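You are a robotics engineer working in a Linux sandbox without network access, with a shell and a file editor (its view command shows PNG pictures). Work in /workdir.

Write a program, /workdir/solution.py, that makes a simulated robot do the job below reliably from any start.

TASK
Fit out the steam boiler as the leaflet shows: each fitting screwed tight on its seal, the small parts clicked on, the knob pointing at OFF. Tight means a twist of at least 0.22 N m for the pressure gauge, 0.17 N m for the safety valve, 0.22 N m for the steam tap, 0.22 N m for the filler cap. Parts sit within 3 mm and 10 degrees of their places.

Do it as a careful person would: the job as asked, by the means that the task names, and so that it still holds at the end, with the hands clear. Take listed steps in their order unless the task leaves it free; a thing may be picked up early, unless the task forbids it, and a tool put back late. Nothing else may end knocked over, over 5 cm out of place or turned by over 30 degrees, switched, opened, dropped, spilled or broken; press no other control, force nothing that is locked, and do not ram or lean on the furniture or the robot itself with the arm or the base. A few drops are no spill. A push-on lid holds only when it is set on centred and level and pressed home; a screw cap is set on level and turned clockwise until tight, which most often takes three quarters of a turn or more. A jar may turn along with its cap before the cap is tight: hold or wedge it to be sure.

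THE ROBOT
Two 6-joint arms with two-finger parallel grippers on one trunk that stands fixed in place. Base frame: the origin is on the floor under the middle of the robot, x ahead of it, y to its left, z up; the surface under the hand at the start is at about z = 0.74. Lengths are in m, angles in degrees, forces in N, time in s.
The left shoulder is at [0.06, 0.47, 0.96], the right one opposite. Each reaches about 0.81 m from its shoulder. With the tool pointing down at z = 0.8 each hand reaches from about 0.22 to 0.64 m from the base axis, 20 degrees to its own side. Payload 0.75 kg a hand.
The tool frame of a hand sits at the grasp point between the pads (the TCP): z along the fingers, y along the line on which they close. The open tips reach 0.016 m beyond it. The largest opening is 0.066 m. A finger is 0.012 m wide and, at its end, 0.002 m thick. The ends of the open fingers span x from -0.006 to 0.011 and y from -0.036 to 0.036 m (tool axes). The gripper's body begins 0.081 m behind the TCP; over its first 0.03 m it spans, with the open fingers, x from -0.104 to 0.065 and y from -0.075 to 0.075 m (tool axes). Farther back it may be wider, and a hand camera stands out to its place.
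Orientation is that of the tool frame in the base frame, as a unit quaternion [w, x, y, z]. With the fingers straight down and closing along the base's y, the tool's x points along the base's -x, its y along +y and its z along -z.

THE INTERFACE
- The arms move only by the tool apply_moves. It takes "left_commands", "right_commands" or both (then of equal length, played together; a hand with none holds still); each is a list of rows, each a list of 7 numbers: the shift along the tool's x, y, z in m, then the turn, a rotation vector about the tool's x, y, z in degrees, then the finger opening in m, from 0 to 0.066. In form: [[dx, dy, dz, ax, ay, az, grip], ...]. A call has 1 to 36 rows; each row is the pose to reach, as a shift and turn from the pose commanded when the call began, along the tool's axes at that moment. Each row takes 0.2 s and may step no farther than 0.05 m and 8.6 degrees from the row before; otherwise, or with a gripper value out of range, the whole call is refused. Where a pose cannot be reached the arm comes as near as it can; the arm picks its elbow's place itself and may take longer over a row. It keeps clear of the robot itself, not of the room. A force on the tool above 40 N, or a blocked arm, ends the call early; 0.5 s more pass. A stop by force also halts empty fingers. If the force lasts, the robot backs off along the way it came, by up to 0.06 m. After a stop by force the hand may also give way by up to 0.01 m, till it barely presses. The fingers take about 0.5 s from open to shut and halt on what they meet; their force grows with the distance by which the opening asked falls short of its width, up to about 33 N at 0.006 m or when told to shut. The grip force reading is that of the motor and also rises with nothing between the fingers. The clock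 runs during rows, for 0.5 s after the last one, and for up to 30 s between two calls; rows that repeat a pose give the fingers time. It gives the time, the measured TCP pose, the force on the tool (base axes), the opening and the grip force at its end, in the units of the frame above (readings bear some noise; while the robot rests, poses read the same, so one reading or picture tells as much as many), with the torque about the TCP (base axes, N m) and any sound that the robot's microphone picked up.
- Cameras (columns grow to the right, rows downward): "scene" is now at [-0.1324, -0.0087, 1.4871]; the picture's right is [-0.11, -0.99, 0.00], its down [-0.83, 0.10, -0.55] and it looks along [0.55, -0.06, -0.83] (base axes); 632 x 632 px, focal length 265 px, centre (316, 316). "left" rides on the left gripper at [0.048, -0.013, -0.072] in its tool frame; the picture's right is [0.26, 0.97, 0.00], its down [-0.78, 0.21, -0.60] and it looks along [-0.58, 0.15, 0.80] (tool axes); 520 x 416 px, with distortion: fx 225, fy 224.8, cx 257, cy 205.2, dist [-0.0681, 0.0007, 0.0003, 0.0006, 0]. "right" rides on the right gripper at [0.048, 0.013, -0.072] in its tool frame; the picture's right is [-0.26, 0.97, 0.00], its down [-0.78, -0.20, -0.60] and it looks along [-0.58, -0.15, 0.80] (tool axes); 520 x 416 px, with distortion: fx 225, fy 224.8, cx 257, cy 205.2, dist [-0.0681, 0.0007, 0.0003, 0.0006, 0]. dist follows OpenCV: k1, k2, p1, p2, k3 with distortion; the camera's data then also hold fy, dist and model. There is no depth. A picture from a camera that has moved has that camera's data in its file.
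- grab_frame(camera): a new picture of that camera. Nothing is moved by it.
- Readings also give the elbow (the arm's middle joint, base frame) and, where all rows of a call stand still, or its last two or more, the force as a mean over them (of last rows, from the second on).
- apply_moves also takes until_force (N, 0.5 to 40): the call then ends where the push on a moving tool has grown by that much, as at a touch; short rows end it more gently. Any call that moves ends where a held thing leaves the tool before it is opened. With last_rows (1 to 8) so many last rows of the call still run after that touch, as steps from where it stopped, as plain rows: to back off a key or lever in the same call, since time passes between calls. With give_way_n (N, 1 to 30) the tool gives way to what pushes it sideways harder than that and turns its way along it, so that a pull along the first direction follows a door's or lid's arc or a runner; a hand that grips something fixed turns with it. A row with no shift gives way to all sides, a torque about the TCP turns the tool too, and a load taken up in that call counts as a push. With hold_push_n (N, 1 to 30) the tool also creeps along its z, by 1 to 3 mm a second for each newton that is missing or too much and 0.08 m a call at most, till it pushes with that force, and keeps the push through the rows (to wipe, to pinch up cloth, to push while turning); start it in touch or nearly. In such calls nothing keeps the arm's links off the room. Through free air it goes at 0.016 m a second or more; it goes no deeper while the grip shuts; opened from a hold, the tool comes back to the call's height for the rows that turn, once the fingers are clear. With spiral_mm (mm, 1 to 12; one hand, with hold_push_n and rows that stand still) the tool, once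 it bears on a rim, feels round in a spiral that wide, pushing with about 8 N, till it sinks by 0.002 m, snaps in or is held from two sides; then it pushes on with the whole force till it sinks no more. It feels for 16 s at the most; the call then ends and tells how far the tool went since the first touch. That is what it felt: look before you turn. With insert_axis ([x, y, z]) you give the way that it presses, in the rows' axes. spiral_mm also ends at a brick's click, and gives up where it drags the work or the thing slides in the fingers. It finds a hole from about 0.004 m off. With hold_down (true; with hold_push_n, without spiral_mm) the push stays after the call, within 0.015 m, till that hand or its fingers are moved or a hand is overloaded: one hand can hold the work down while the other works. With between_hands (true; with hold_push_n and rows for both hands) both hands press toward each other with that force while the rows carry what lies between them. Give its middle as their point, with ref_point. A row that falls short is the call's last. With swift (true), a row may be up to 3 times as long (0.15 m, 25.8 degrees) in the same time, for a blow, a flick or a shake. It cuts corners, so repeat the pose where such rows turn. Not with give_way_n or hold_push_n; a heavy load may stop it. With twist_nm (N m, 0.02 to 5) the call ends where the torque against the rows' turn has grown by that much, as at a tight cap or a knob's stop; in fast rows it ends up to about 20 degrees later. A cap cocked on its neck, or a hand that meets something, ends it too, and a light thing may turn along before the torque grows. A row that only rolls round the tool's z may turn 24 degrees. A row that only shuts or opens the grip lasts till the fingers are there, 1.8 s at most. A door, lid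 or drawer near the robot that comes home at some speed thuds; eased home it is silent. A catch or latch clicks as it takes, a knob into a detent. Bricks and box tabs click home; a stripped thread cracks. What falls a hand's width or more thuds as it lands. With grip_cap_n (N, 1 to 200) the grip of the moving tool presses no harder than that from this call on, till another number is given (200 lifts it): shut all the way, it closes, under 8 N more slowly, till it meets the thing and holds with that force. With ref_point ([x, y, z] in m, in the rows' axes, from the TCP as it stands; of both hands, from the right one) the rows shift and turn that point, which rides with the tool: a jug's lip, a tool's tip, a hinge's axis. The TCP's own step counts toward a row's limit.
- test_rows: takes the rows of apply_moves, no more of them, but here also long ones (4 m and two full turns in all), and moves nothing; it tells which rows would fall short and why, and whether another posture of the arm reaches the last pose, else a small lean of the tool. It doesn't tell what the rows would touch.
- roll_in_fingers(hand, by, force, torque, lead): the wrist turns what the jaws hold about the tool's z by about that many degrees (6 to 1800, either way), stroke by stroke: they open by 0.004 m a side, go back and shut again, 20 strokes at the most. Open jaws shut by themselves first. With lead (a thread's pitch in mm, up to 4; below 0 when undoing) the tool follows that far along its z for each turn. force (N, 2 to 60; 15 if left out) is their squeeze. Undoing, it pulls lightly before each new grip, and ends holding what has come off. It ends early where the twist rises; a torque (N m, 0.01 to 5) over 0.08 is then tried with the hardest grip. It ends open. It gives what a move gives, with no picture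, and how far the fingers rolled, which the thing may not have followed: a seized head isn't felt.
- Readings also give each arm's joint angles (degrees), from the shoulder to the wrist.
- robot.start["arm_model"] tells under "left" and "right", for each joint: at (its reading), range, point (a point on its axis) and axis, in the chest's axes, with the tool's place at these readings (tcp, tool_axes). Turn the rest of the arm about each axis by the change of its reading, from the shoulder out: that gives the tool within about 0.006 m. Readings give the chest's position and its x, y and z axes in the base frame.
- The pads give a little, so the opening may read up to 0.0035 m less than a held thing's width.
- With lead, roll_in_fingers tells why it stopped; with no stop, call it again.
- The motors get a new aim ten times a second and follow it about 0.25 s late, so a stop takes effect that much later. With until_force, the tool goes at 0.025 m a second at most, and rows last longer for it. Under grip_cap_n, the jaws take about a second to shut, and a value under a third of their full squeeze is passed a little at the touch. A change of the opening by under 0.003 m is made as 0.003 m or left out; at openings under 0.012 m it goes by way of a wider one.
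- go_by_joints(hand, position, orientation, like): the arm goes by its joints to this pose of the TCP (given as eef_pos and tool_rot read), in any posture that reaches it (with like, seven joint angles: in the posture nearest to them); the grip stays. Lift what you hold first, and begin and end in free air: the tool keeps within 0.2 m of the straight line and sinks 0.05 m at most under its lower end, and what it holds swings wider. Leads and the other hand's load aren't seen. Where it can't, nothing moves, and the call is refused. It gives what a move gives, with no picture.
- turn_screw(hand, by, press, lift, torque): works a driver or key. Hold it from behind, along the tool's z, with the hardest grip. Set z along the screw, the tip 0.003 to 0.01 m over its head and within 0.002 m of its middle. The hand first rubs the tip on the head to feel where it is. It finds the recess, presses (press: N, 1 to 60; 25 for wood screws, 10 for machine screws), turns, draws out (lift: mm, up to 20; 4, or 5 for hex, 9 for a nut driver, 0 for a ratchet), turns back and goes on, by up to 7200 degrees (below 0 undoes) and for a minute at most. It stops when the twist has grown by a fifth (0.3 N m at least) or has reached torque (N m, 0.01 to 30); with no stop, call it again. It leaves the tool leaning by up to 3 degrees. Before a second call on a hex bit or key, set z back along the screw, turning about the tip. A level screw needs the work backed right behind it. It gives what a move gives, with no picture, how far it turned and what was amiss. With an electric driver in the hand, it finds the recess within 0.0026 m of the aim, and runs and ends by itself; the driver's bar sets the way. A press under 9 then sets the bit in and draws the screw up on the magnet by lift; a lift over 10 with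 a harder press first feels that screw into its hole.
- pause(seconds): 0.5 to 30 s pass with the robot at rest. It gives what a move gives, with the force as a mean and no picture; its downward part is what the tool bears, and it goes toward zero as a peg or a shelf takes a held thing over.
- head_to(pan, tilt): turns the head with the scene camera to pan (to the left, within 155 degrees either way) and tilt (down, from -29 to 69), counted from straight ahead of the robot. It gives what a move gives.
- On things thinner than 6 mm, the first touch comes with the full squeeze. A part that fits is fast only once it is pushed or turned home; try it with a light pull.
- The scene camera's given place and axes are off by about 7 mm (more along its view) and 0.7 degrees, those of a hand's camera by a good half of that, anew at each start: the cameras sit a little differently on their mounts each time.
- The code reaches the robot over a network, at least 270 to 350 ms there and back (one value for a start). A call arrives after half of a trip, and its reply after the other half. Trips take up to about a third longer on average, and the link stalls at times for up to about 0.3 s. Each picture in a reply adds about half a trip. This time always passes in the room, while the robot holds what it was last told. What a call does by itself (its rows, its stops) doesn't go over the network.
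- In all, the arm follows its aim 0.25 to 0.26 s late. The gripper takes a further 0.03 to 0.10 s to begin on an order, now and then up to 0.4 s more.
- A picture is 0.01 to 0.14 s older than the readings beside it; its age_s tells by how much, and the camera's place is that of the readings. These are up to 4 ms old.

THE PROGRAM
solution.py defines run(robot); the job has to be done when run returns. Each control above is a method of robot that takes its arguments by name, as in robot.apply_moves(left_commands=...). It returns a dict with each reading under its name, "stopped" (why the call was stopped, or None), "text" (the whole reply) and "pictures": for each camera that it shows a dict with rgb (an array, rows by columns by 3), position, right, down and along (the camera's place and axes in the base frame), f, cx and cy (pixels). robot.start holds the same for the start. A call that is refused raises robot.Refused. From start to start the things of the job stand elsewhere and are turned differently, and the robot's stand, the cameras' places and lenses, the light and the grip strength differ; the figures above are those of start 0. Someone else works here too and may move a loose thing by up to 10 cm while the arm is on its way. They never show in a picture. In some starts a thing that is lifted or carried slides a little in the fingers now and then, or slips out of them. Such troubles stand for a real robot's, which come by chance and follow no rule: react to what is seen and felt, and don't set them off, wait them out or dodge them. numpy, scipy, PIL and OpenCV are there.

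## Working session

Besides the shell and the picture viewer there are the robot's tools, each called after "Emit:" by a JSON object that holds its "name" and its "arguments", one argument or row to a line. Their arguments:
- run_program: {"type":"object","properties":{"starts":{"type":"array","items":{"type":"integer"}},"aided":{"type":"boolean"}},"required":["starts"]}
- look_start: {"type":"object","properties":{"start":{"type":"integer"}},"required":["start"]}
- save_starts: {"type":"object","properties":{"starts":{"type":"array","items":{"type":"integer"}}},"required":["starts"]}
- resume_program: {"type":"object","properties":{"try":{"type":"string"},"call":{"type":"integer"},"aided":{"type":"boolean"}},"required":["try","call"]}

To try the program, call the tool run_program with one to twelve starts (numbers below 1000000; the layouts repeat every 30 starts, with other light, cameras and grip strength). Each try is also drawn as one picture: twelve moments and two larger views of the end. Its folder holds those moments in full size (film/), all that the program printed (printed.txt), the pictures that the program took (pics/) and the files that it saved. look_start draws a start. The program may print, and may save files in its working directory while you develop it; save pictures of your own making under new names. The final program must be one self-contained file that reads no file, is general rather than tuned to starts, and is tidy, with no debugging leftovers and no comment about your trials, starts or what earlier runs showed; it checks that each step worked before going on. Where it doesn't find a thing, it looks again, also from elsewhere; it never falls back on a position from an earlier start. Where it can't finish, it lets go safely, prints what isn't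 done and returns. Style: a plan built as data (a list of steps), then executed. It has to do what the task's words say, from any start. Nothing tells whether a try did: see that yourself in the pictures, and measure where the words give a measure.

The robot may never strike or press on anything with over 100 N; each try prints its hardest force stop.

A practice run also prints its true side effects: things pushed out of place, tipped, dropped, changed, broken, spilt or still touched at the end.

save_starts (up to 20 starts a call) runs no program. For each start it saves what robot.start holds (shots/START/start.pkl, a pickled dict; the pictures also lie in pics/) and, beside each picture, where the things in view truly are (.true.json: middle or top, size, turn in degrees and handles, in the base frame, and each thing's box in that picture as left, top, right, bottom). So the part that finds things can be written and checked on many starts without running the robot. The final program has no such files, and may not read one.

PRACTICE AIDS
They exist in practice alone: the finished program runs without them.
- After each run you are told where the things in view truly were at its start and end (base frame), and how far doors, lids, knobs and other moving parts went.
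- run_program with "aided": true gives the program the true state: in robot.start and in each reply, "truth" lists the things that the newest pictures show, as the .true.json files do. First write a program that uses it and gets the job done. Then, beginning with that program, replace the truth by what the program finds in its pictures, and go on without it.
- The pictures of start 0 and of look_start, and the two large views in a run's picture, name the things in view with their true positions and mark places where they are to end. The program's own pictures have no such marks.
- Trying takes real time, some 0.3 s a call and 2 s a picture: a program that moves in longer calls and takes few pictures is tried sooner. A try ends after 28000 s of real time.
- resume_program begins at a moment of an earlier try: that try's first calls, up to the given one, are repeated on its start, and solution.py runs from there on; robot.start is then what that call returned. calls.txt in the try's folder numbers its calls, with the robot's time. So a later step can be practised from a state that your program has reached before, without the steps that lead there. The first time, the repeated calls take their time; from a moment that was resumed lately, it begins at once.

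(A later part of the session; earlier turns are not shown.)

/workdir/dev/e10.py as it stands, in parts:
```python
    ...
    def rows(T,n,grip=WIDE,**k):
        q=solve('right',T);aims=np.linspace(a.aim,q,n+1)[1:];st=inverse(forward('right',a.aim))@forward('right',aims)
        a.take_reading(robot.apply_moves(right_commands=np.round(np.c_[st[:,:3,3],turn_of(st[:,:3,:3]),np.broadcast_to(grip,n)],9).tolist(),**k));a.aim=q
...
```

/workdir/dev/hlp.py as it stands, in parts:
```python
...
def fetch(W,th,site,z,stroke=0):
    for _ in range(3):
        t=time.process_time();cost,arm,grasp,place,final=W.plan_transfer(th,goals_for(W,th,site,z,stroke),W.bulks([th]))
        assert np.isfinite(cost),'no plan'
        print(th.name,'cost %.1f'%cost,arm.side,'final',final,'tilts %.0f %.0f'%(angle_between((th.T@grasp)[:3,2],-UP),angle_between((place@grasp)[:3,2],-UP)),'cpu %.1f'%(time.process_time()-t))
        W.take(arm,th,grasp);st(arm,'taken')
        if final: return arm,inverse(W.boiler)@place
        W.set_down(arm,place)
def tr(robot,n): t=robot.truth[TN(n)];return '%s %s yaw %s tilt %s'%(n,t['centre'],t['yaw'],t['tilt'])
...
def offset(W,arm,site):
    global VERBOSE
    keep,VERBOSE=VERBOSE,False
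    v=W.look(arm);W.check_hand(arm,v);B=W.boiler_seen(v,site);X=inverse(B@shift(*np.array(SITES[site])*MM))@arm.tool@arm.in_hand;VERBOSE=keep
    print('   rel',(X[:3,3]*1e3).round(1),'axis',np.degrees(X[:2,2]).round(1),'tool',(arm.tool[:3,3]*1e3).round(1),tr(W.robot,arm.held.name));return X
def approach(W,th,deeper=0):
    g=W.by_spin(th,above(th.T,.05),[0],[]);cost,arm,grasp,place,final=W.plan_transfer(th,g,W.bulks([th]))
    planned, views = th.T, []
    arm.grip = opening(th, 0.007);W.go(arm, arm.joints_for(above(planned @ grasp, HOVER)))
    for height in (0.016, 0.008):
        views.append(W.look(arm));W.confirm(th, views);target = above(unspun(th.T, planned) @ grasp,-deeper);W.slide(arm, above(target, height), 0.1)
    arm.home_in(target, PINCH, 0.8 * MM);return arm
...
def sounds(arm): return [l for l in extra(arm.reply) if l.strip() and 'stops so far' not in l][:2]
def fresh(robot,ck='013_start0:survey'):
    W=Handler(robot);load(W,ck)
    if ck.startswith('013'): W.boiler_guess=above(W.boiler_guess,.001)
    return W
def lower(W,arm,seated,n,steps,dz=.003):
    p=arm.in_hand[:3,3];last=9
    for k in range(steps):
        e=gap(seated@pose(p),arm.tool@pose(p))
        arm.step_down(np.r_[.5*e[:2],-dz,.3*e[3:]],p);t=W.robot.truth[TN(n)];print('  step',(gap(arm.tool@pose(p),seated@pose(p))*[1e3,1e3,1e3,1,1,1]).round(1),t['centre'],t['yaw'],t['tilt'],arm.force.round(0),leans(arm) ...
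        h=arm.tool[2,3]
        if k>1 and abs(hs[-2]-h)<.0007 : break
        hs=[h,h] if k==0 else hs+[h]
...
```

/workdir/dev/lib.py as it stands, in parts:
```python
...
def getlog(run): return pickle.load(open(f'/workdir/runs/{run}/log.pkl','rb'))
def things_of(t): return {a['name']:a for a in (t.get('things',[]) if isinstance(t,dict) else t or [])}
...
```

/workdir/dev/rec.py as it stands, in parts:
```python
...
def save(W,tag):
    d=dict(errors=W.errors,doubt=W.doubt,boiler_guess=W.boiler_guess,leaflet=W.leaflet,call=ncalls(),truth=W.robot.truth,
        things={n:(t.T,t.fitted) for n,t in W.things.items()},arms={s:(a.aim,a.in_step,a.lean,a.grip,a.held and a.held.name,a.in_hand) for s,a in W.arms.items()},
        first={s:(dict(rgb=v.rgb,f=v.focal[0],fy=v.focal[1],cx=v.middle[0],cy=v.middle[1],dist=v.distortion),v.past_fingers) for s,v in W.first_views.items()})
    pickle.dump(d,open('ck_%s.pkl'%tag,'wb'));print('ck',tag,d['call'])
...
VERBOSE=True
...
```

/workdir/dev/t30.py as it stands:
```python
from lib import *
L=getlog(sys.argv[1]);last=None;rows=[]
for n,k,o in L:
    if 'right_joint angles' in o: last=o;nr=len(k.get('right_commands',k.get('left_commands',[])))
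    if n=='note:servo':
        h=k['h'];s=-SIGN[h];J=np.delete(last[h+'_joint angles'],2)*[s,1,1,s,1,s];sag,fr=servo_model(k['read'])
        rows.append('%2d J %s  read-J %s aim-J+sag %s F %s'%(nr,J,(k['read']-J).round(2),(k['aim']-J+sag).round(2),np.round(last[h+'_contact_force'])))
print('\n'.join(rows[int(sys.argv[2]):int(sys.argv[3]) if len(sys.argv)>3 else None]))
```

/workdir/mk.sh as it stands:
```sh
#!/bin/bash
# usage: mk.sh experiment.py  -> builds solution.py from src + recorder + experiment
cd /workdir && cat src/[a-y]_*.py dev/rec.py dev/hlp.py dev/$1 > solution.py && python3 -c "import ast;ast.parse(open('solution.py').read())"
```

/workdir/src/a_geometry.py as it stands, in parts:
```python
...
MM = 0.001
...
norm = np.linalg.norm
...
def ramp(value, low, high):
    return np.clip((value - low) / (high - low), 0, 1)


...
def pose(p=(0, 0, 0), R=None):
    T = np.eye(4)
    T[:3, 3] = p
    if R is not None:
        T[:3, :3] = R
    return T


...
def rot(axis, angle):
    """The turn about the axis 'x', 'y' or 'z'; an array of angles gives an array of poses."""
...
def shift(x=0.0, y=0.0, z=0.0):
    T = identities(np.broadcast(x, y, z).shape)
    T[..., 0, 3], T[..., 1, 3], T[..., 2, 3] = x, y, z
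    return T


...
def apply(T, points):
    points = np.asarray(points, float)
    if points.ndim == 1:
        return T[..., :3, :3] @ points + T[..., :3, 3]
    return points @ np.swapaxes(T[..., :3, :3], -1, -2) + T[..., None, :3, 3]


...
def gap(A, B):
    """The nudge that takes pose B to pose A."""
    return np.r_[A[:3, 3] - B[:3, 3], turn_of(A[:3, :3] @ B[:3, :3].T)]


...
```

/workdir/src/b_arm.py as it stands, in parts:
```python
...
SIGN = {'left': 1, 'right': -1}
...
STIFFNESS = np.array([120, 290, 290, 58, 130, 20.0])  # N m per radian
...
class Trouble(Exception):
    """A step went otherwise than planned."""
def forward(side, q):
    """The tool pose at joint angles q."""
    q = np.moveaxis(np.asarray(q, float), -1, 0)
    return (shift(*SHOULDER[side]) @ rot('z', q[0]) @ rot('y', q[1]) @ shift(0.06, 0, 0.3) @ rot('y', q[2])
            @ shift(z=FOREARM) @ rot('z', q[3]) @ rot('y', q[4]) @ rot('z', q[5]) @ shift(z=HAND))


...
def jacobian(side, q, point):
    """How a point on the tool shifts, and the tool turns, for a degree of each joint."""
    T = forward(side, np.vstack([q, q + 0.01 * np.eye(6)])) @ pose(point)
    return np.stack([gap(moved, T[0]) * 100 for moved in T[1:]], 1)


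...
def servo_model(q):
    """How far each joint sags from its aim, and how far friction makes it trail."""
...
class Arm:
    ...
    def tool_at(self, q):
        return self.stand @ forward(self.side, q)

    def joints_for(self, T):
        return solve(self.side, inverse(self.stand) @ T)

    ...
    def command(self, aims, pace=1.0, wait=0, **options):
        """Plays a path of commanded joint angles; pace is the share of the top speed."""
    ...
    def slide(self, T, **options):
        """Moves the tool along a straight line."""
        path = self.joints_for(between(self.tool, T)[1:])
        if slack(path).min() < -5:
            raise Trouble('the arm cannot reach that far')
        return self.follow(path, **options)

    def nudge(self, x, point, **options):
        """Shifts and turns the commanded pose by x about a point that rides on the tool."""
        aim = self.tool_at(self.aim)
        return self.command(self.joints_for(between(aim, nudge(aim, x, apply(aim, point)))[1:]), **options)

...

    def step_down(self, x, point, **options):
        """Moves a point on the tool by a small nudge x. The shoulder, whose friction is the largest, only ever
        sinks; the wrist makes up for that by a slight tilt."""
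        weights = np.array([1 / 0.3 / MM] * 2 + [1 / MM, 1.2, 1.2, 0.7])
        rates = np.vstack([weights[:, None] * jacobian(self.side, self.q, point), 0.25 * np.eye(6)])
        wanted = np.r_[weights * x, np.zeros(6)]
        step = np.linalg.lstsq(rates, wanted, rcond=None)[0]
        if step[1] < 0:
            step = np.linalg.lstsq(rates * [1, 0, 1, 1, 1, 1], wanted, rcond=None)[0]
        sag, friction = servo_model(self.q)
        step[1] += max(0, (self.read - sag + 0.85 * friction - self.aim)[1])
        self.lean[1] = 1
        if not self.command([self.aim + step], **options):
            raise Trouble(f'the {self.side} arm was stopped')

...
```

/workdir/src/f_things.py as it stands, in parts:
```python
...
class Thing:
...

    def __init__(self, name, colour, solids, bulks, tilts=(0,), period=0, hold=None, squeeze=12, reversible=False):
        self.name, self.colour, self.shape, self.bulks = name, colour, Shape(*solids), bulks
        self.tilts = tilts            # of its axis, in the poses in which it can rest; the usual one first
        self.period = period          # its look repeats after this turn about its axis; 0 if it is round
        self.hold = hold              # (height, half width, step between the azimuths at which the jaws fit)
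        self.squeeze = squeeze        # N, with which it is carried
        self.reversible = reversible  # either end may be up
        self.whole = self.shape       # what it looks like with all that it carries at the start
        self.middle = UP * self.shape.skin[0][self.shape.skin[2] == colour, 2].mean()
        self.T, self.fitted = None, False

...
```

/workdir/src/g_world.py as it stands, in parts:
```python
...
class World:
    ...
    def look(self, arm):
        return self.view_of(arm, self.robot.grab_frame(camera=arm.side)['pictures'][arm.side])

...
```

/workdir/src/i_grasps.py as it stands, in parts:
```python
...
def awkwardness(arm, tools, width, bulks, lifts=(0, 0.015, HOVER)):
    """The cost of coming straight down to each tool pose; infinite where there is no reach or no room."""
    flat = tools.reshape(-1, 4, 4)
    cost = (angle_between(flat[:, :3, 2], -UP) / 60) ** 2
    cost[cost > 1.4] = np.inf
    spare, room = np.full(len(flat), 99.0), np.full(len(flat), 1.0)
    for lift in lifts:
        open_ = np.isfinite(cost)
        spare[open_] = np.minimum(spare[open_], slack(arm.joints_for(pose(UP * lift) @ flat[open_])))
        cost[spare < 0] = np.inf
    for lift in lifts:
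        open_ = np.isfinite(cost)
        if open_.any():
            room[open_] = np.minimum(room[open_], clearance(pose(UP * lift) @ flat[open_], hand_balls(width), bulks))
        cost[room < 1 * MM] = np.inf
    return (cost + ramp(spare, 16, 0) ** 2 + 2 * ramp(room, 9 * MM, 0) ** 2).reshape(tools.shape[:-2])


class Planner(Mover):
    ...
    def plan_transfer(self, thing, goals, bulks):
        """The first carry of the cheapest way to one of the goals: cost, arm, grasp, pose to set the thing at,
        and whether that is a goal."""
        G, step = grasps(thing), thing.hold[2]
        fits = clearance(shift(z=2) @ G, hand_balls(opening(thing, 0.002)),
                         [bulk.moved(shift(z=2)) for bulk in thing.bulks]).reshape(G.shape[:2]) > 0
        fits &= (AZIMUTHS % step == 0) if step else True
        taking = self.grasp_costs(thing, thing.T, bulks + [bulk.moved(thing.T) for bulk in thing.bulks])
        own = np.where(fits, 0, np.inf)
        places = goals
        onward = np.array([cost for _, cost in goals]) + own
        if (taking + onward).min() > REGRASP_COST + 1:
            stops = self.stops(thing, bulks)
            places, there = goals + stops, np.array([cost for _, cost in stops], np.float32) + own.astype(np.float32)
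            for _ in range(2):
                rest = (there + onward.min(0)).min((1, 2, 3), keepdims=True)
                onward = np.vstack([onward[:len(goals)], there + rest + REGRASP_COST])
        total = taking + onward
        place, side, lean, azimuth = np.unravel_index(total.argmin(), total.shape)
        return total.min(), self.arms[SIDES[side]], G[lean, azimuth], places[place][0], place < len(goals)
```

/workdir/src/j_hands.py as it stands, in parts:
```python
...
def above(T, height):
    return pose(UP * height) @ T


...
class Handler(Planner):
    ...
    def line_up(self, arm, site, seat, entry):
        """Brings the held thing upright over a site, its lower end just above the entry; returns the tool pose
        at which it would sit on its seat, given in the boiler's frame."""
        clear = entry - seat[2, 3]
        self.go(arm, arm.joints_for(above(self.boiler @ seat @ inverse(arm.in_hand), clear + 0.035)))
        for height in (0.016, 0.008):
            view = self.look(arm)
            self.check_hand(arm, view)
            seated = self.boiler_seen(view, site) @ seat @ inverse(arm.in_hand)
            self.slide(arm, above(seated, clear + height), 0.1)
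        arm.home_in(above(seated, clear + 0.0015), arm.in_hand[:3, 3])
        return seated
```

Emit:
{"name": "resume_program", "arguments": {
  "try": "042_start1",
  "call": 48
}}

```text
start 1: the program ran to its end; ended at 511 s after 336 calls; force stops 0; side effects: none; picture: runs/053_start1/film.png
truly, at the start (base frame, m): blue seal middle [0.507, 0.446, 0.764], turned -89.0 degrees; red seal middle [0.509, 0.376, 0.764], turned -89.0 degrees; green seal middle [0.582, 0.448, 0.764], turned -89.0 degrees; black seal middle [0.584, 0.378, 0.764], turned -89.0 degrees; strainer middle [0.413, 0.493, 0.759], turned 38.0 degrees; pressure gauge middle [0.33, -0.059, 0.762], turned 100.0 degrees; safety valve middle [0.553, -0.322, 0.762], turned -156.0 degrees; filler cap middle [0.459, -0.173, 0.763], turned 165.0 degrees; red handwheel middle [0.369, 0.024, 0.748], turned -173.0 degrees; red lamp lens middle [0.399, 0.274, 0.748], turned -76.0 degrees; green lamp lens middle [0.341, 0.134, 0.748], turned -123.0 degrees; heat knob middle [0.592, -0.402, 0.75], turned -164.0 degrees; blue outlet stopper middle [0.361, -0.346, 0.75], turned -136.0 degrees; stopper stand middle [0.355, -0.155, 0.75], turned -90.0 degrees
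truly, at the end (base frame, m): blue seal middle [0.507, 0.446, 0.764], turned -89.0 degrees; red seal middle [0.509, 0.376, 0.764], turned -89.0 degrees; green seal middle [0.582, 0.448, 0.764], turned -89.0 degrees; black seal middle [0.584, 0.378, 0.764], turned -89.0 degrees; strainer middle [0.413, 0.493, 0.759], turned 38.0 degrees; pressure gauge middle [0.33, -0.059, 0.762], turned 100.0 degrees; safety valve middle [0.553, -0.322, 0.762], turned -156.0 degrees; filler cap middle [0.459, -0.173, 0.763], turned 165.0 degrees; red handwheel middle [0.369, 0.024, 0.748], turned -173.0 degrees; red lamp lens middle [0.399, 0.274, 0.748], turned -76.0 degrees; green lamp lens middle [0.341, 0.134, 0.748], turned -123.0 degrees; heat knob middle [0.592, -0.402, 0.75], turned -164.0 degrees; blue outlet stopper middle [0.361, -0.346, 0.75], turned -136.0 degrees; stopper stand middle [0.355, -0.155, 0.75], turned -90.0 degrees; leaflet middle [0.8, 0.084, 0.873], turned -85.0 degrees; fitting board middle [0.631, -0.261, 0.75], turned -91.0 degrees
[29. 23. 90.  0. 67. -0.]
[47. 31. 79.  1. 44. -0.]
[43. 29. 88.  1. 18. 39.]
[ 48.  40.  79.   3.   7. -33.]
Traceback (most recent call last):
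  File "solution.py", line 1514, in run
    try: main(Rec(robot))
         ~~~~^^^^^^^^^^^^
  File "solution.py", line 1637, in main
    W.go(arm,arm.joints_for(pose(rng.normal(size=3)*[.02,.02,.01]+[-.02,-.02,.07])@T));arm.slide(above(T,.035),pace=.5)
                                                                                       ~~~~~~~~~^^^^^^^^^^^^^^^^^^^^^^^
  File "solution.py", line 259, in slide
    raise Trouble('the arm cannot reach that far')
<run_path>.Trouble: the arm cannot reach that far
```

```bash
cd /workdir/dev; python3 - <<'EOF'
from lib import *
L=getlog('053_start1');res={}
for n,k,o in L:
    if n=='note:E':
        E=k['E'];m=E[:,2]>-8;res.setdefault(k['v'],[]).append((np.sqrt((E[m,:2]**2).sum(1).mean()),norm(E[m,3:5],axis=1).mean(),len(E),np.diff(E[:,2])[m[1:]].std(),E))
for v,r in res.items():
    a=np.array([x[:4] for x in r]);print(v.ljust(10),'lat',a[:,0],'tilt',a[:,1].round(1),'n',a[:,2],'zstd',a[:,3].round(1))
for v in ('old','c0','c.7','c.4 stiff'):
  for r in res[v][:3]: print(v,norm(r[4][:,:2],axis=1).round(1),(-r[4][:,2]).round(0))
EOF
```

```text
old        lat [0.52 0.45 0.61 1.16] tilt [0.2 0.2 0.1 0.2] n [10. 11. 11. 11.] zstd [0.5 1.8 0.2 0.8]
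c0         lat [0.74 0.85 1.19 1.37] tilt [0.  0.2 0.3 0.2] n [12. 11. 11. 11.] zstd [0.3 0.6 0.4 2. ]
c.7        lat [0.34 0.41 1.   1.36] tilt [0.1 0.2 0.2 0.3] n [11. 11. 11. 11.] zstd [0.8 0.9 0.5 1.8]
c.7g.9     lat [0.72 1.07 1.31 1.24] tilt [0.1 0.3 0.3 0.4] n [11. 10. 10. 11.] zstd [0.2 0.6 2.2 1.6]
c.7s1.5    lat [1.08 1.29 1.05 0.79] tilt [0.3 0.3 0.4 0.2] n [14. 15. 14. 16.] zstd [0.9 0.9 1.3 1.2]
c.4 stiff  lat [0.51 1.05 0.95 1.26] tilt [0.2 0.3 0.2 0.3] n [10. 11. 11. 11.] zstd [0.7 1.6 0.8 1.8]
c.7 loose  lat [0.62 0.35 0.84] tilt [0.4 0.6 0.7] n [11. 11. 10.] zstd [0.3 0.4 1.6]
old [2.  0.4 0.7 0.9 1.3 1.  0.8 0.1 0.5 0.4] [39. 31. 25. 19. 13. 10.  7.  4. -0. -4.]
old [0.4 3.  1.3 1.1 0.5 0.7 0.9 0.1 0.3 0.4 0.7] [37. 33. 25. 21. 15. 13.  9.  6.  3. -0. -7.]
old [3.7 1.1 1.4 3.5 2.3 1.1 1.8 1.  0.9 0.6 0. ] [33. 28. 23. 23. 17. 13. 11.  8.  5.  2. -2.]
c0 [0.2 4.6 2.9 1.7 0.5 0.1 0.5 0.5 0.9 0.6 0.7 0.7] [38. 35. 29. 23. 18. 15. 12.  9.  5.  2. -1. -3.]
c0 [3.2 0.6 2.7 1.4 0.1 0.4 0.8 1.  1.  0.9 0.3] [37. 33. 30. 24. 18. 12.  8.  4.  2. -1. -4.]
c0 [1.4 1.3 2.4 2.9 1.3 0.8 0.9 1.9 0.7 1.1 0.5] [35. 29. 25. 23. 17. 14. 10.  8.  4.  1. -3.]
c.7 [1.9 1.6 0.5 0.7 0.7 0.5 0.2 0.3 0.2 0.4 0.3] [39. 34. 26. 21. 15. 13. 10.  6.  3. -1. -2.]
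c.7 [3.3 1.2 2.  1.2 0.1 0.6 0.3 0.5 0.2 0.3 0.6] [37. 30. 26. 21. 15. 10.  6.  5.  1. -1. -4.]
c.7 [0.9 2.  1.5 0.6 1.1 1.2 0.7 0.3 0.6 1.6 1. ] [40. 33. 28. 22. 16. 13. 10.  8.  5.  1. -3.]
c.4 stiff [1.1 2.5 1.8 0.4 0.6 0.4 0.3 0.1 0.6 0.6] [38. 32. 27. 21. 15. 12.  9.  6.  3. -2.]
c.4 stiff [3.5 1.4 2.4 1.2 0.7 0.8 1.6 0.5 0.9 0.8 1.2] [36. 30. 28. 21. 15. 12.  6.  5.  2. -1. -3.]
c.4 stiff [4.  0.9 2.8 2.4 1.4 1.1 0.4 0.9 1.2 1.  0.7] [34. 28. 27. 21. 15. 12.  8.  6.  3.  1. -4.]
```

```bash
cd /workdir/dev; python3 t30.py 053_start1 0 | cut -c1-175 | sed -n '86,100p;168,182p'
```

```text
 1 J [28.5 23.  89.3  4.9 66.6  0.6]  read-J [ 0.04 -0.14  0.09  0.03 -0.04  0.12] aim-J+sag [-0.12  0.91  0.69 -0.17 -0.54  0.21] F [3. 2. 6.]
 7 J [49.1 24.1 74.8  3.5 54.6  4.3]  read-J [-0.03 -0.1   0.14 -0.04 -0.05  0.11] aim-J+sag [-0.14  1.19 -0.6   0.08 -0.19 -0.24] F [-12. -14.  -3.]
 3 J [46.  29.  75.1  5.6 49.6 -0.1]  read-J [ 0.05 -0.21  0.22 -0.02 -0.1   0.09] aim-J+sag [-0.07  1.05  0.65 -0.   -0.88  0.05] F [-3. -2.  3.]
 1 J [46.  29.3 75.5  5.2 48.3  0.3]  read-J [ 0.04 -0.11  0.16 -0.06 -0.05  0.13] aim-J+sag [ 0.01  1.01  1.02  0.32 -0.69 -0.21] F [3. 2. 6.]
 1 J [46.1 29.3 77.   5.2 47.   0.3]  read-J [-0.07 -0.05  0.08  0.18 -0.02 -0.11] aim-J+sag [ 0.01  1.12  0.45  0.4  -0.31 -0.2 ] F [4. 3. 6.]
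 1 J [46.1 29.6 77.4  5.3 46.1  0.3]  read-J [-0.02 -0.14  0.13 -0.    0.01 -0.08] aim-J+sag [ 0.12  1.23  0.55  0.28 -0.27 -0.1 ] F [2. 3. 6.]
 1 J [46.2 30.  77.8  5.4 45.4  0.2]  read-J [-0.1  -0.13  0.15  0.13 -0.06 -0.04] aim-J+sag [ 0.1   1.23  0.62  0.19 -0.31  0.1 ] F [1. 1. 5.]
 1 J [46.2 30.3 77.8  5.6 45.4  0.2]  read-J [-0.04 -0.12  0.08  0.04  0.    0.11] aim-J+sag [ 0.15  1.13  0.84 -0.12 -0.63  0.24] F [3. 2. 6.]
 1 J [46.2 30.6 78.1  5.7 44.7  0.2]  read-J [-0.01 -0.19  0.17 -0.07 -0.03  0.08] aim-J+sag [ 0.16  1.    0.85 -0.34 -0.42  0.27] F [3. 2. 6.]
 1 J [46.2 30.8 78.2  5.3 44.6  0.4]  read-J [ 0.02 -0.14  0.14 -0.07  0.01  0.16] aim-J+sag [ 0.15  0.97  1.05 -0.05 -0.76  0.11] F [3. 2. 7.]
 1 J [46.2 31.  78.5  5.3 44.2  0.4]  read-J [ 0.03 -0.14  0.14 -0.03 -0.09  0.11] aim-J+sag [ 0.15  0.94  1.08  0.01 -0.93  0.04] F [4. 2. 6.]
 1 J [46.2 31.2 78.7  5.3 43.7  0.4]  read-J [ 0.05 -0.14  0.19 -0.15  0.    0.17] aim-J+sag [ 0.14  0.94  1.18  0.05 -0.99 -0.01] F [3. 3. 6.]
 1 J [46.2 31.5 79.7  5.4 42.   0.4]  read-J [ 0.06 -0.11  0.19 -0.03 -0.03  0.03] aim-J+sag [ 0.12  0.85  0.46  0.04  0.14 -0.09] F [1. 2. 4.]
 5 J [48.5  9.8 98.6  3.9 44.7  3.3]  read-J [ 0.01 -0.14  0.23 -0.16 -0.11  0.23] aim-J+sag [-0.02 -1.04  0.27 -0.13  0.39  0.28] F [11. 12.  2.]
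 6 J [46.2 28.5 76.   5.  49.4  0.9]  read-J [-0.02 -0.18  0.11  0.02 -0.01 -0.01] aim-J+sag [-0.17  1.35 -0.68  0.45  0.1  -0.57] F [-13. -14.  -3.]
 1 J [46.2 30.7 77.3  5.1 45.9  0.7]  read-J [ 0.05 -0.11  0.13 -0.02 -0.05  0.11] aim-J+sag [ 0.07  1.11  0.62  0.18 -0.33  0.04] F [-1. -2.  4.]
 1 J [46.2 30.8 77.5  5.1 45.6  0.9]  read-J [ 0.04 -0.16  0.19  0.09 -0.12  0.02] aim-J+sag [ 0.05  1.18  0.73  0.3  -0.49 -0.45] F [3. 2. 6.]
 1 J [46.2 31.  77.7  5.2 45.1  0.9]  read-J [ 0.03 -0.14  0.17  0.04 -0.02 -0.04] aim-J+sag [ 0.03  1.17  0.8   0.12 -0.42 -0.66] F [3. 2. 6.]
 1 J [46.2 31.3 77.9  5.1 45.   0.6]  read-J [ 0.02 -0.18  0.2   0.02 -0.19  0.06] aim-J+sag [ 0.02  1.04  0.89  0.11 -0.75 -0.45] F [3. 2. 5.]
 1 J [46.3 31.5 78.1  5.1 44.5  0.6]  read-J [-0.05 -0.16  0.12  0.03 -0.04  0.06] aim-J+sag [-0.04  1.05  0.95  0.23 -0.76 -0.46] F [3. 3. 6.]
 1 J [46.3 31.7 78.3  5.1 44.2  0.6]  read-J [ 0.01 -0.19  0.2  -0.11 -0.14  0.17] aim-J+sag [-0.06  1.04  1.04  0.34 -0.97 -0.48] F [3. 3. 6.]
 8 J [40.9 16.1 93.1  8.8 24.1 36.2]  read-J [ 0.02 -0.14  0.1  -0.02 -0.06  0.12] aim-J+sag [-0.15 -0.95  0.57  0.18 -0.36 -0.01] F [15. 13. -0.]
 4 J [42.5 25.6 85.4  6.3 22.6 39.4]  read-J [ 0.01 -0.1   0.12 -0.14  0.01  0.19] aim-J+sag [ 0.29  1.49 -0.85 -0.77  0.06  0.74] F [-11. -12.   0.]
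 1 J [42.8 26.5 85.2  5.8 21.9 40. ]  read-J [ 0.   -0.16  0.07 -0.05  0.09  0.14] aim-J+sag [ 0.14  1.34 -0.62 -0.36 -0.09  0.29] F [-12. -12.   0.]
 1 J [42.8 27.1 85.1  5.9 21.2 39.9]  read-J [ 0.03 -0.14  0.22 -0.16 -0.1   0.21] aim-J+sag [ 0.1   1.23 -0.08 -0.2  -0.38  0.08] F [-11.  -9.   2.]
 1 J [42.8 27.4 85.3  6.4 20.1 39.4]  read-J [ 0.   -0.21  0.18 -0.15 -0.11  0.09] aim-J+sag [ 0.05  1.26  0.39 -0.39 -0.24  0.25] F [2. 2. 6.]
 1 J [42.8 27.7 85.7  6.  19.6 39.6]  read-J [ 0.04 -0.18  0.12 -0.19  0.09  0.24] aim-J+sag [ 0.01  1.15  0.73  0.05 -0.35  0.03] F [3. 2. 7.]
 1 J [42.8 27.7 86.4  6.1 19.  39.5]  read-J [ 0.05 -0.13  0.1  -0.37  0.03  0.37] aim-J+sag [-0.05  1.19  0.48  0.08 -0.07  0.05] F [3. 3. 7.]
 1 J [42.8 27.8 86.8  6.6 18.7 39. ]  read-J [ 0.04 -0.19  0.11 -0.18 -0.02  0.4 ] aim-J+sag [-0.11  1.29  0.27 -0.27 -0.02  0.48] F [1. 1. 6.]
 1 J [42.8 28.  86.8  6.2 18.5 39.8]  read-J [ 0.05 -0.13  0.14 -0.39 -0.06  0.45] aim-J+sag [-0.18  1.41  0.29  0.06 -0.06 -0.26] F [2. 1. 5.]
```

```bash
cd /workdir/dev; cat > t31.py <<'EOF'
from lib import *
def data(run):
    L=getlog(run);last=None;rows=[]
    for n,k,o in L:
        if 'right_joint angles' in o: last=o;cmd=k
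        if n=='note:servo' and k['ok']:
            h=k['h'];s=-SIGN[h];J=np.delete(last[h+'_joint angles'],2)*[s,1,1,s,1,s];q=k['read'];Jc=jacobian(h,q,[0,0,0])
            tau=np.degrees(Jc[:3]).T@np.array(last[h+'_contact_force'])+Jc[3:].T@np.array(last[h+'_ft_torque'])
            rows.append((J+[0,-.15,.19,0,-.08,.06],k['aim'],tau,k['aim']-k['aim0'],q,h,len(cmd.get(h+'_commands',[]))))
    return rows
if __name__=='__main__':
    R=data(sys.argv[1]);J,A,tau,dA,Q=[np.array([r[i] for r in R]) for i in range(5)];lead=A-J+servo_model(Q)[0]
    for j in range(6): 
        c=np.polyfit(tau[:,j],lead[:,j],1);print(j,'K',-np.degrees(1)/c[0],'off',c[1],'res',(lead[:,j]-np.polyval(c,tau[:,j])).std())
    res=lead+np.degrees(tau/STIFFNESS)
    for i in list(range(int(sys.argv[2]),int(sys.argv[3]))):
        Jc=jacobian(R[i][5],Q[i],[0,0,0]);x=Jc@res[i];d=Jc@dA[i];Rz=rot('z',Q[i,0])[:3,:3].T
        print(R[i][6],'res',res[i].round(2),'cart',(Rz@x[:3]*1e3).round(1),(Rz@x[3:]).round(2),'step',(Rz@d[:3]*1e3).round(1),'tau',tau[i].round(1))
EOF
python3 t31.py 053_start1 86 112
```

```text
0 K 629.7874779465142 off 0.0033789060882397706 res 0.1248452067181262
1 K 265.1212596318187 off 0.7103798634616705 res 0.5258229147816516
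2 K 503.8108803932079 off 0.01896194705086039 res 0.25793355399901624
3 K 316.0905921645448 off 0.06820482823318416 res 0.6512158251401492
4 K 1506.5513003248209 off -0.16889587262359626 res 0.3210228535982213
5 K 41.863939520726326 off -0.1598736840648004 res 0.6842434464222618
7 res [-0.13  1.66  0.33 -0.07  1.62 -0.38] cart [ -5.6  -1.3 -21.1] [-0.22  3.59  0.32] step [ 96.  197.3 113.2] tau [ 0.   1.6  5.7 -0.2  3.9 -0. ]
3 res [ 0.04  0.95  0.49 -0.03 -0.44 -0.14] cart [ -1.1   0.2 -12.2] [-0.1   1.    0.12] step [ 10.4 -26.4 -48.3] tau [ 0.2 -1.2  0.2 -0.   0.8 -0. ]
1 res [-0.04  0.49  0.24  0.44 -0.95 -0.2 ] cart [ 1.7  0.5 -4.9] [ 0.31 -0.23 -0.06] step [-0.1  0.3 -6. ] tau [-0.1 -3.4 -3.   0.1 -0.8  0. ]
1 res [-0.2   0.58 -0.4   0.3  -0.71 -0.46] cart [ 3.8 -1.4 -2. ] [ 0.06 -0.56  0.06] step [-1.5  1.1 -5.9] tau [-0.5 -3.5 -3.4 -0.1 -1.1 -0.1]
1 res [ 0.26  0.74 -0.22  0.36 -0.54 -0.26] cart [ 2.2  3.4 -5.1] [ 0.21 -0.03  0.34] step [ 0.1  0.8 -6. ] tau [ 0.3 -3.2 -2.9  0.1 -0.8 -0. ]
1 res [-0.01  0.86  0.04  0.09 -0.44 -0.18] cart [ 0.6  0.1 -8.2] [-0.01  0.45  0.09] step [-0.2  0.7 -6. ] tau [-0.2 -2.7 -2.  -0.1 -0.5 -0.1]
1 res [-0.05  0.64  0.13 -0.28 -0.81 -0.05] cart [ 1.5 -1.4 -6.1] [-0.31 -0.04 -0.  ] step [-0.2  0.2 -3. ] tau [-0.4 -3.2 -2.6 -0.2 -0.6 -0.1]
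1 res [-0.04  0.5   0.09 -0.41 -0.69  0.12] cart [ 1.3 -1.6 -4.7] [-0.35 -0.08 -0.09] step [-0.1 -0.3 -3. ] tau [-0.4 -3.3 -2.9 -0.1 -0.8 -0. ]
1 res [-0.04  0.42  0.27  0.07 -1.02  0.23] cart [ 1.5 -0.4 -4.4] [ 0.13 -0.31 -0.35] step [-0.2 -0.4 -3. ] tau [-0.4 -3.6 -3.   0.1 -0.8  0.1]
1 res [-0.21  0.46  0.32 -0.06 -1.2  -0.06] cart [ 1.8 -2.5 -4.9] [-0.11 -0.42 -0.25] step [ 0. -0. -3.] tau [-0.8 -3.2 -2.9 -0.1 -0.8 -0. ]
1 res [ 0.11  0.5   0.47  0.14 -1.23 -0.03] cart [ 1.1  1.2 -6.2] [ 0.08 -0.26 -0.02] step [ 0.1 -0.1 -3. ] tau [-0.1 -3.  -2.6  0.1 -0.7  0. ]
1 res [ 0.18  0.55 -0.12  0.09 -0.05 -0.21] cart [ 0.1  2.  -4.7] [-0.01  0.37  0.33] step [ 0.2 -0.1 -3. ] tau [ 0.1 -2.3 -1.9  0.  -0.6 -0. ]
5 res [-0.13 -0.95 -0.88 -0.03 -0.72  0.31] cart [ 6.2 -1.2 14.9] [ 0.1  -2.53 -0.44] step [-103.9   14.6   69.1] tau [-0.2 -0.3 -4.8  0.1 -2.7  0. ]
6 res [-0.04  1.87  0.25  0.3   1.62 -0.7 ] cart [ -6.7   0.7 -22.8] [0.02 3.68 0.65] step [ 84.7 -19.2 -58.4] tau [ 0.3  1.9  5.7 -0.1  3.3 -0. ]
1 res [ 0.1   1.15 -0.13  0.44  0.68 -0.6 ] cart [ -2.    2.3 -11.7] [0.18 1.66 0.58] step [ 1.8  0.2 -6. ] tau [ 0.5 -1.5  1.   0.1  1.5 -0. ]
1 res [-0.01  0.81 -0.48  0.33 -0.33 -0.45] cart [ 2.9  0.7 -4.4] [ 0.1  -0.03  0.28] step [-0.2  0.  -6. ] tau [ 0.2 -3.3 -3.   0.  -0.8 -0. ]
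1 res [-0.16  0.96  0.11  0.16 -0.19 -0.24] cart [ -0.4  -1.3 -10.1] [ 0.04  0.86 -0.01] step [-1.5  0.1 -6. ] tau [-0.1 -2.  -0.9 -0.  -0.3 -0. ]
1 res [ 0.01  0.69 -0.42  0.13 -0.49 -0.23] cart [ 3.1  0.3 -3.4] [ 0.   -0.24  0.13] step [-0.8 -0.2 -6. ] tau [ 0.2 -3.7 -3.1  0.1 -0.8 -0. ]
1 res [ 0.2   0.83 -0.53  0.08 -0.41  0.11] cart [ 3.2  2.1 -4.2] [ 0.11 -0.11  0.04] step [-0.1 -0.2 -6. ] tau [ 0.6 -3.5 -3.2  0.2 -0.9 -0. ]
1 res [ 0.16  0.72 -0.41 -0.06 -0.29  0.19] cart [ 2.2  1.4 -4.1] [ 0.02  0.04 -0.02] step [ 0.2 -0.1 -3. ] tau [ 0.4 -3.3 -3.   0.1 -0.8 -0. ]
1 res [-0.21  0.7  -0.35  0.11 -0.45 -0.48] cart [ 2.6 -2.  -4. ] [-0.12 -0.13  0.15] step [-0.4 -0.3 -3. ] tau [-0.4 -3.  -3.1 -0.1 -1.  -0.1]
1 res [-0.01  0.62 -0.17  0.23 -0.5  -0.35] cart [ 1.8  0.3 -4.3] [ 0.05 -0.07  0.18] step [-0.1  0.4 -3. ] tau [ 0.  -3.2 -2.9  0.  -0.8 -0. ]
1 res [ 0.07  0.6  -0.23  0.3  -0.49 -0.35] cart [ 2.1  1.3 -3.7] [ 0.11 -0.15  0.24] step [-0.1  0.4 -3. ] tau [ 0.1 -3.3 -3.   0.  -0.8 -0. ]
1 res [-0.17  0.76 -0.3   0.25 -0.27 -0.39] cart [ 1.6 -1.2 -5.3] [0.05 0.17 0.07] step [-0.   0.4 -3. ] tau [-0.3 -3.  -2.6 -0.  -0.7 -0. ]
3 res [-0.29 -0.97 -0.58  0.04 -1.07 -0.15] cart [ 5.6 -2.8 14.9] [-0.04 -2.63 -0.24] step [-39.9  10.1  90.9] tau [-0.7 -0.1 -5.   0.  -3.8  0. ]
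4 res [ 0.13  1.94  0.35 -0.17  1.27 -0.18] cart [ -6.2   1.1 -23.7] [-0.22  3.53  0.45] step [ 33.1 -11.5 -52.7] tau [ 0.3  1.4  5.5 -0.2  3.8 -0.1]
```

```bash
cd /workdir; python3 - <<'EOF'
p='src/b_arm.py';s=open(p).read()
i=s.index('    def step_down(')
s=s[:i]+'''    def step_down(self, error, drop, point):
        """Sinks by a small step, which keeps the sticking shoulder sliding one way, and takes out most of
        what a point on the tool is off sideways."""
        aim = self.tool_at(self.aim)
        step = error * [0.6, 0.6, 0, 0.4, 0.4, 0.4] - drop * np.eye(6)[2]
        aim = self.joints_for(nudge(aim, step, apply(aim, point)))
        if drop > 0 and aim[1] > self.aim[1]:
            sag, friction = servo_model(self.q)
            aim[1] += max(0, (self.read - sag + 0.85 * friction - self.aim)[1])
            self.lean[1] = 1
        if not self.command([aim]):
            raise Trouble(f'the {self.side} arm was stopped')

    def error(self, T, point):
        return gap(T @ pose(point), self.tool @ pose(point))

    def home_in(self, T, point, across=0.6 * MM, tries=10):
        """Comes down on T till a point on the tool is no farther off sideways than that."""
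        for _ in range(tries):
            error = self.error(T, point)
            if error[2] > -1.0 * MM and norm(error[:2]) < across:
                return True
            self.step_down(error, np.clip(-0.65 * error[2], 0, (6 if error[2] < -0.012 else 3.5) * MM), point)
        return False

    def sink(self, T, point, patience=3):
        """Sinks toward T till it is there or bears lightly on something; returns the height left."""
        heights = [-self.error(T, point)[2]]
        while heights[-1] > 0.5 * MM and (len(heights) <= patience or heights[-1 - patience] - heights[-1] > 1.5 * MM):
            self.step_down(self.error(T, point), 2.5 * MM, point)
            heights.append(-self.error(T, point)[2])
        return heights[-1]
'''
open(p,'w').write(s)
p='src/i_grasps.py';s=open(p).read()
s=s.replace('''    spare, room = np.full(len(flat), 99.0), np.full(len(flat), 1.0)
''','''    spare, room = np.full(len(flat), 99.0), np.full(len(flat), 1.0)
    q = arm.joints_for(flat)
    cost += ramp(q[:, 2], 70, 40) ** 2 + ramp(q[:, 4], 35, 15) ** 2
''').replace("onward = np.array([cost for _, cost in goals]) + own","onward = 2 * np.array([cost for _, cost in goals]) + own")
open(p,'w').write(s)
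p='src/j_hands.py';s=open(p).read()
s=s.replace('''            self.slide(arm, above(seated, clear + height), 0.1)
        arm.home_in(above(seated, clear + 0.0015), arm.in_hand[:3, 3])
        return seated
''','''            arm.home_in(above(seated, clear + height), arm.in_hand[:3, 3], across)
        return seated
''').replace("        for height in (0.016, 0.008):\n            view = self.look(arm)","        for height, across in ((0.012, 3 * MM), (0.002, 0.6 * MM)):\n            view = self.look(arm)").replace("clear + 0.035","clear + 0.03")
open(p,'w').write(s)
p='dev/hlp.py';s=open(p).read()
s=s.replace("arm.step_down(np.r_[.5*e[:2],-dz,.3*e[3:]],p);","arm.step_down(e,dz,p);")
s+='''def peck(W,arm,site,seat,entry,n,depth=3*MM,tries=6,offs=None):
    for k in range(tries):
        off=np.array(offs[k])*MM if offs else np.zeros(2)
        seated=W.line_up(arm,site,shift(*off)@seat,entry);p=arm.in_hand[:3,3];e0=arm.error(seated,p)
        left=arm.sink(seated,p);e=arm.error(seated,p)
        print(' peck',k,'above',((off-e0[:2])*1e3).round(1),'end',((off-e[:2])*1e3).round(1),'z %.1f'%((left+seat[2,3])*1e3),tr(W.robot,n),arm.force.round(0),sounds(arm))
        if left+seat[2,3]<entry-depth and not offs: return seated
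        W.slide(arm,above(arm.tool,entry+.02-left-seat[2,3]),.3)
'''
open(p,'w').write(s)
EOF
cat > dev/e15.py <<'EOF'
def main(robot):
    global VERBOSE
    W=fresh(robot,'042_start1:survey');n='filler cap';th=W.things[n];site='WATER'
    arm,seat=fetch(W,th,site,8.6,2);save(W,'held');VERBOSE=False;print(arm.q.round())
    seated=peck(W,arm,site,seat,31*MM,n);offset(W,arm,site);save(W,'on')
EOF
./mk.sh e15.py
```

```text
(no output)
```

Emit:
{"name": "resume_program", "arguments": {
  "try": "042_start1",
  "call": 48,
  "aided": true
}}

```text
start 1: the program ran to its end; ended at 137 s after 13 calls; force stops 0; side effects: none; picture: runs/054_start1/film.png
truly, at the start (base frame, m): blue seal middle [0.507, 0.446, 0.764], turned -89.0 degrees; red seal middle [0.509, 0.376, 0.764], turned -89.0 degrees; green seal middle [0.582, 0.448, 0.764], turned -89.0 degrees; black seal middle [0.584, 0.378, 0.764], turned -89.0 degrees; strainer middle [0.413, 0.493, 0.759], turned 38.0 degrees; pressure gauge middle [0.33, -0.059, 0.762], turned 100.0 degrees; safety valve middle [0.553, -0.322, 0.762], turned -156.0 degrees; filler cap middle [0.459, -0.173, 0.763], turned 165.0 degrees; red handwheel middle [0.369, 0.024, 0.748], turned -173.0 degrees; red lamp lens middle [0.399, 0.274, 0.748], turned -76.0 degrees; green lamp lens middle [0.341, 0.134, 0.748], turned -123.0 degrees; heat knob middle [0.592, -0.402, 0.75], turned -164.0 degrees; blue outlet stopper middle [0.361, -0.346, 0.75], turned -136.0 degrees; stopper stand middle [0.355, -0.155, 0.75], turned -90.0 degrees
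truly, at the end (base frame, m): blue seal middle [0.507, 0.446, 0.764], turned -89.0 degrees; red seal middle [0.509, 0.376, 0.764], turned -89.0 degrees; green seal middle [0.582, 0.448, 0.764], turned -89.0 degrees; black seal middle [0.584, 0.378, 0.764], turned -89.0 degrees; strainer middle [0.413, 0.493, 0.759], turned 38.0 degrees; pressure gauge middle [0.33, -0.059, 0.762], turned 100.0 degrees; safety valve middle [0.553, -0.322, 0.762], turned -156.0 degrees; filler cap middle [0.501, -0.311, 0.77], turned 126.0 degrees; red handwheel middle [0.369, 0.024, 0.748], turned -173.0 degrees; red lamp lens middle [0.399, 0.274, 0.748], turned -76.0 degrees; green lamp lens middle [0.341, 0.134, 0.748], turned -123.0 degrees; heat knob middle [0.592, -0.402, 0.75], turned -164.0 degrees; blue outlet stopper middle [0.361, -0.346, 0.75], turned -136.0 degrees; stopper stand middle [0.355, -0.155, 0.75], turned -90.0 degrees; fitting board middle [0.631, -0.261, 0.75], turned -91.0 degrees; seal board middle [0.548, 0.412, 0.754], turned -89.0 degrees
filler cap cost 2.3 right final False tilts 0 0 cpu 1.7
 #1 confirm 0.37 filler cap d=[-1.6 -1.6  0.9  0.  -0.  -2.4] tilt 0.1 (0)
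 #2 confirm 0.37 filler cap d=[-0.   0.  -0.5  0.1 -0.1 -0.4] tilt 0.0 (0)
 #3 hand 0.37 filler cap d=[-0.4  0.1  0.2 -0.2 -1.7  0.7] tilt 1.5 (0)
  taken t134 w 49.5 g 10.2 F [ 1.  1. -8.] []
Traceback (most recent call last):
  File "solution.py", line 1522, in run
    try: main(Rec(robot))
         ~~~~^^^^^^^^^^^^
  File "solution.py", line 1638, in main
    arm,seat=fetch(W,th,site,8.6,2);save(W,'held');VERBOSE=False;print(arm.q.round())
             ~~~~~^^^^^^^^^^^^^^^^^
  File "solution.py", line 1567, in fetch
    W.set_down(arm,place)
    ~~~~~~~~~~^^^^^^^^^^^
  File "solution.py", line 1465, in set_down
    self.go(arm, arm.joints_for(above(place @ inverse(arm.in_hand), HOVER)))
    ~~~~~~~^^^^^^^^^^^^^^^^^^^^^^^^^^^^^^^^^^^^^^^^^^^^^^^^^^^^^^^^^^^^^^^^^
  File "solution.py", line 1242, in go
    self.travel(arm, q, bulks)
    ~~~~~~~~~~~^^^^^^^^^^^^^^^
  File "solution.py", line 1255, in travel
    raise Trouble(f'the {arm.side} arm was stopped on its way')
<run_path>.Trouble: the right arm was stopped on its way
```

```bash
cd /workdir/dev; python3 - <<'EOF'
from lib import *
L=getlog('054_start1')
for n,k,o in L[-5:]:
    if 'text' in o: print(n,len(k.get('right_commands',[])),[l for l in o['text'].split('\n') if not l.startswith(('left','chest'))],things_of(o.get('truth')).get('filler cap'))
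    if n=='note:servo': print(k['aims'][[0,len(k['aims'])//2,-1]],forward('right',k['aims'][::8])[:,:3,3]*1e3)
EOF
cp ../runs/054_start1/film/11*.png /tmp/a.png
```

```text
[[35.02 37.68 81.8   5.13 56.75 19.45]
 [35.01 35.89 80.78  5.12 58.91 19.48]
 [35.   34.21 80.19  5.11 61.16 19.52]] [[ 465.43 -167.71  814.11]]
grab_frame 0 ['taken'] {'name': 'filler cap', 'centre': [0.459, -0.172, 0.803], 'size': [0.05, 0.05, 0.046], 'yaw': 164.0, 'tilt': 0, 'foot_top_z': [0.78, 0.826]}
apply_moves 14 ['time: 136.4', 'right_eef_pos: [0.4442, -0.1436, 0.9496]', 'right_tool_rot: [-0.012, -0.122, 0.991, 0.048]', 'right_contact_force: [1.1, 1.0, 0.0]', 'right_ft_torque: [0.32, -0.27, -0.1]', 'right_gripper_width: 0.0355', 'right_grasp_force: 0.1', 'right_joint angles: [38.2, 29.9, 0.0, 68.2, 5.5, 80.4, 23.3]', 'right_elbow: [0.218, -0.346, 1.19]', "right joints allow a turn about the tool's z of: [150.0, -190.0]", 'head pan, tilt: [6.8, 53.1]', 'heard: thud', 'stopped in row 6 (right hand): the held thing left the tool; the commanded pose is now the measured one'] {'name': 'filler cap', 'centre': [0.514, -0.322, 0.774], 'size': [0.05, 0.05, 0.046], 'yaw': 121.0, 'tilt': 129, 'foot_top_z': [0.736, 0.812]}
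[[35.   33.02 78.52  5.11 64.01 19.55]
 [48.47 32.11 65.61  5.96 79.35 32.98]
 [64.99 42.67 68.96  7.02 66.39 48.44]] [[ 467.5  -165.18  870.04]
 [ 446.58 -144.68  959.8 ]
 [ 378.39  -58.8   940.77]
 [ 290.32   11.04  920.76]]
```

```bash
cd /workdir; sed -i 's/hold=None, squeeze=12,/hold=None, squeeze=22,/' src/f_things.py; ./mk.sh e15.py
```

```text
(no output)
```

Emit:
{"name": "resume_program", "arguments": {
  "try": "042_start1",
  "call": 48,
  "aided": true
}}

```text
start 1: the program ran to its end; ended at 150 s after 23 calls; force stops 0; side effects: boiler filler on the floor; picture: runs/055_start1/film.png
truly, at the start (base frame, m): blue seal middle [0.507, 0.446, 0.764], turned -89.0 degrees; red seal middle [0.509, 0.376, 0.764], turned -89.0 degrees; green seal middle [0.582, 0.448, 0.764], turned -89.0 degrees; black seal middle [0.584, 0.378, 0.764], turned -89.0 degrees; strainer middle [0.413, 0.493, 0.759], turned 38.0 degrees; pressure gauge middle [0.33, -0.059, 0.762], turned 100.0 degrees; safety valve middle [0.553, -0.322, 0.762], turned -156.0 degrees; filler cap middle [0.459, -0.173, 0.763], turned 165.0 degrees; red handwheel middle [0.369, 0.024, 0.748], turned -173.0 degrees; red lamp lens middle [0.399, 0.274, 0.748], turned -76.0 degrees; green lamp lens middle [0.341, 0.134, 0.748], turned -123.0 degrees; heat knob middle [0.592, -0.402, 0.75], turned -164.0 degrees; blue outlet stopper middle [0.361, -0.346, 0.75], turned -136.0 degrees; stopper stand middle [0.355, -0.155, 0.75], turned -90.0 degrees
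truly, at the end (base frame, m): blue seal middle [0.507, 0.446, 0.764], turned -89.0 degrees; red seal middle [0.509, 0.376, 0.764], turned -89.0 degrees; green seal middle [0.582, 0.448, 0.764], turned -89.0 degrees; black seal middle [0.584, 0.378, 0.764], turned -89.0 degrees; strainer middle [0.413, 0.493, 0.759], turned 38.0 degrees; pressure gauge middle [0.33, -0.059, 0.762], turned 100.0 degrees; safety valve middle [0.553, -0.322, 0.762], turned -156.0 degrees; red handwheel middle [0.369, 0.024, 0.748], turned -173.0 degrees; red lamp lens middle [0.399, 0.274, 0.748], turned -76.0 degrees; green lamp lens middle [0.341, 0.134, 0.748], turned -123.0 degrees; heat knob middle [0.592, -0.402, 0.75], turned -164.0 degrees; blue outlet stopper middle [0.361, -0.346, 0.75], turned -136.0 degrees; stopper stand middle [0.355, -0.155, 0.75], turned -90.0 degrees; seal board middle [0.548, 0.412, 0.754], turned -89.0 degrees
filler cap cost 2.3 right final False tilts 0 0 cpu 1.6
 #1 confirm 0.37 filler cap d=[-0.5 -1.1  1.7 -0.  -0.  -0.4] tilt 0.2 (0)
 #2 confirm 0.30 filler cap d=[-0.8 -0.2 -1.3 -0.  -0.1  3.2] tilt 0.1 (0)
 #3 hand 0.31 filler cap d=[-0.5 -0.1  0.1 -0.2 -1.6  0.9] tilt 1.4 (0)
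  taken t132 w 49.1 g 19.3 F [ -2.  -1. -10.] []
 #4 hand 0.28 filler cap d=[ 0.2  0.2 -0.5  0.3 -1.2 -0.7] tilt 1.1 (2)
 #5 confirm 0.01 filler cap d=[-1.1  0.  -0.1  0.   0.  -0.1] tilt 0.0 (90)
Traceback (most recent call last):
  File "solution.py", line 1522, in run
    try: main(Rec(robot))
         ~~~~^^^^^^^^^^^^
  File "solution.py", line 1638, in main
    arm,seat=fetch(W,th,site,8.6,2);save(W,'held');VERBOSE=False;print(arm.q.round())
             ~~~~~^^^^^^^^^^^^^^^^^
  File "solution.py", line 1567, in fetch
    W.set_down(arm,place)
    ~~~~~~~~~~^^^^^^^^^^^
  File "solution.py", line 1473, in set_down
    self.confirm(thing, [self.look(arm)])
    ~~~~~~~~~~~~^^^^^^^^^^^^^^^^^^^^^^^^^
  File "solution.py", line 1420, in confirm
    raise Trouble(f'the {thing.name} is not where it was')
<run_path>.Trouble: the filler cap is not where it was
```

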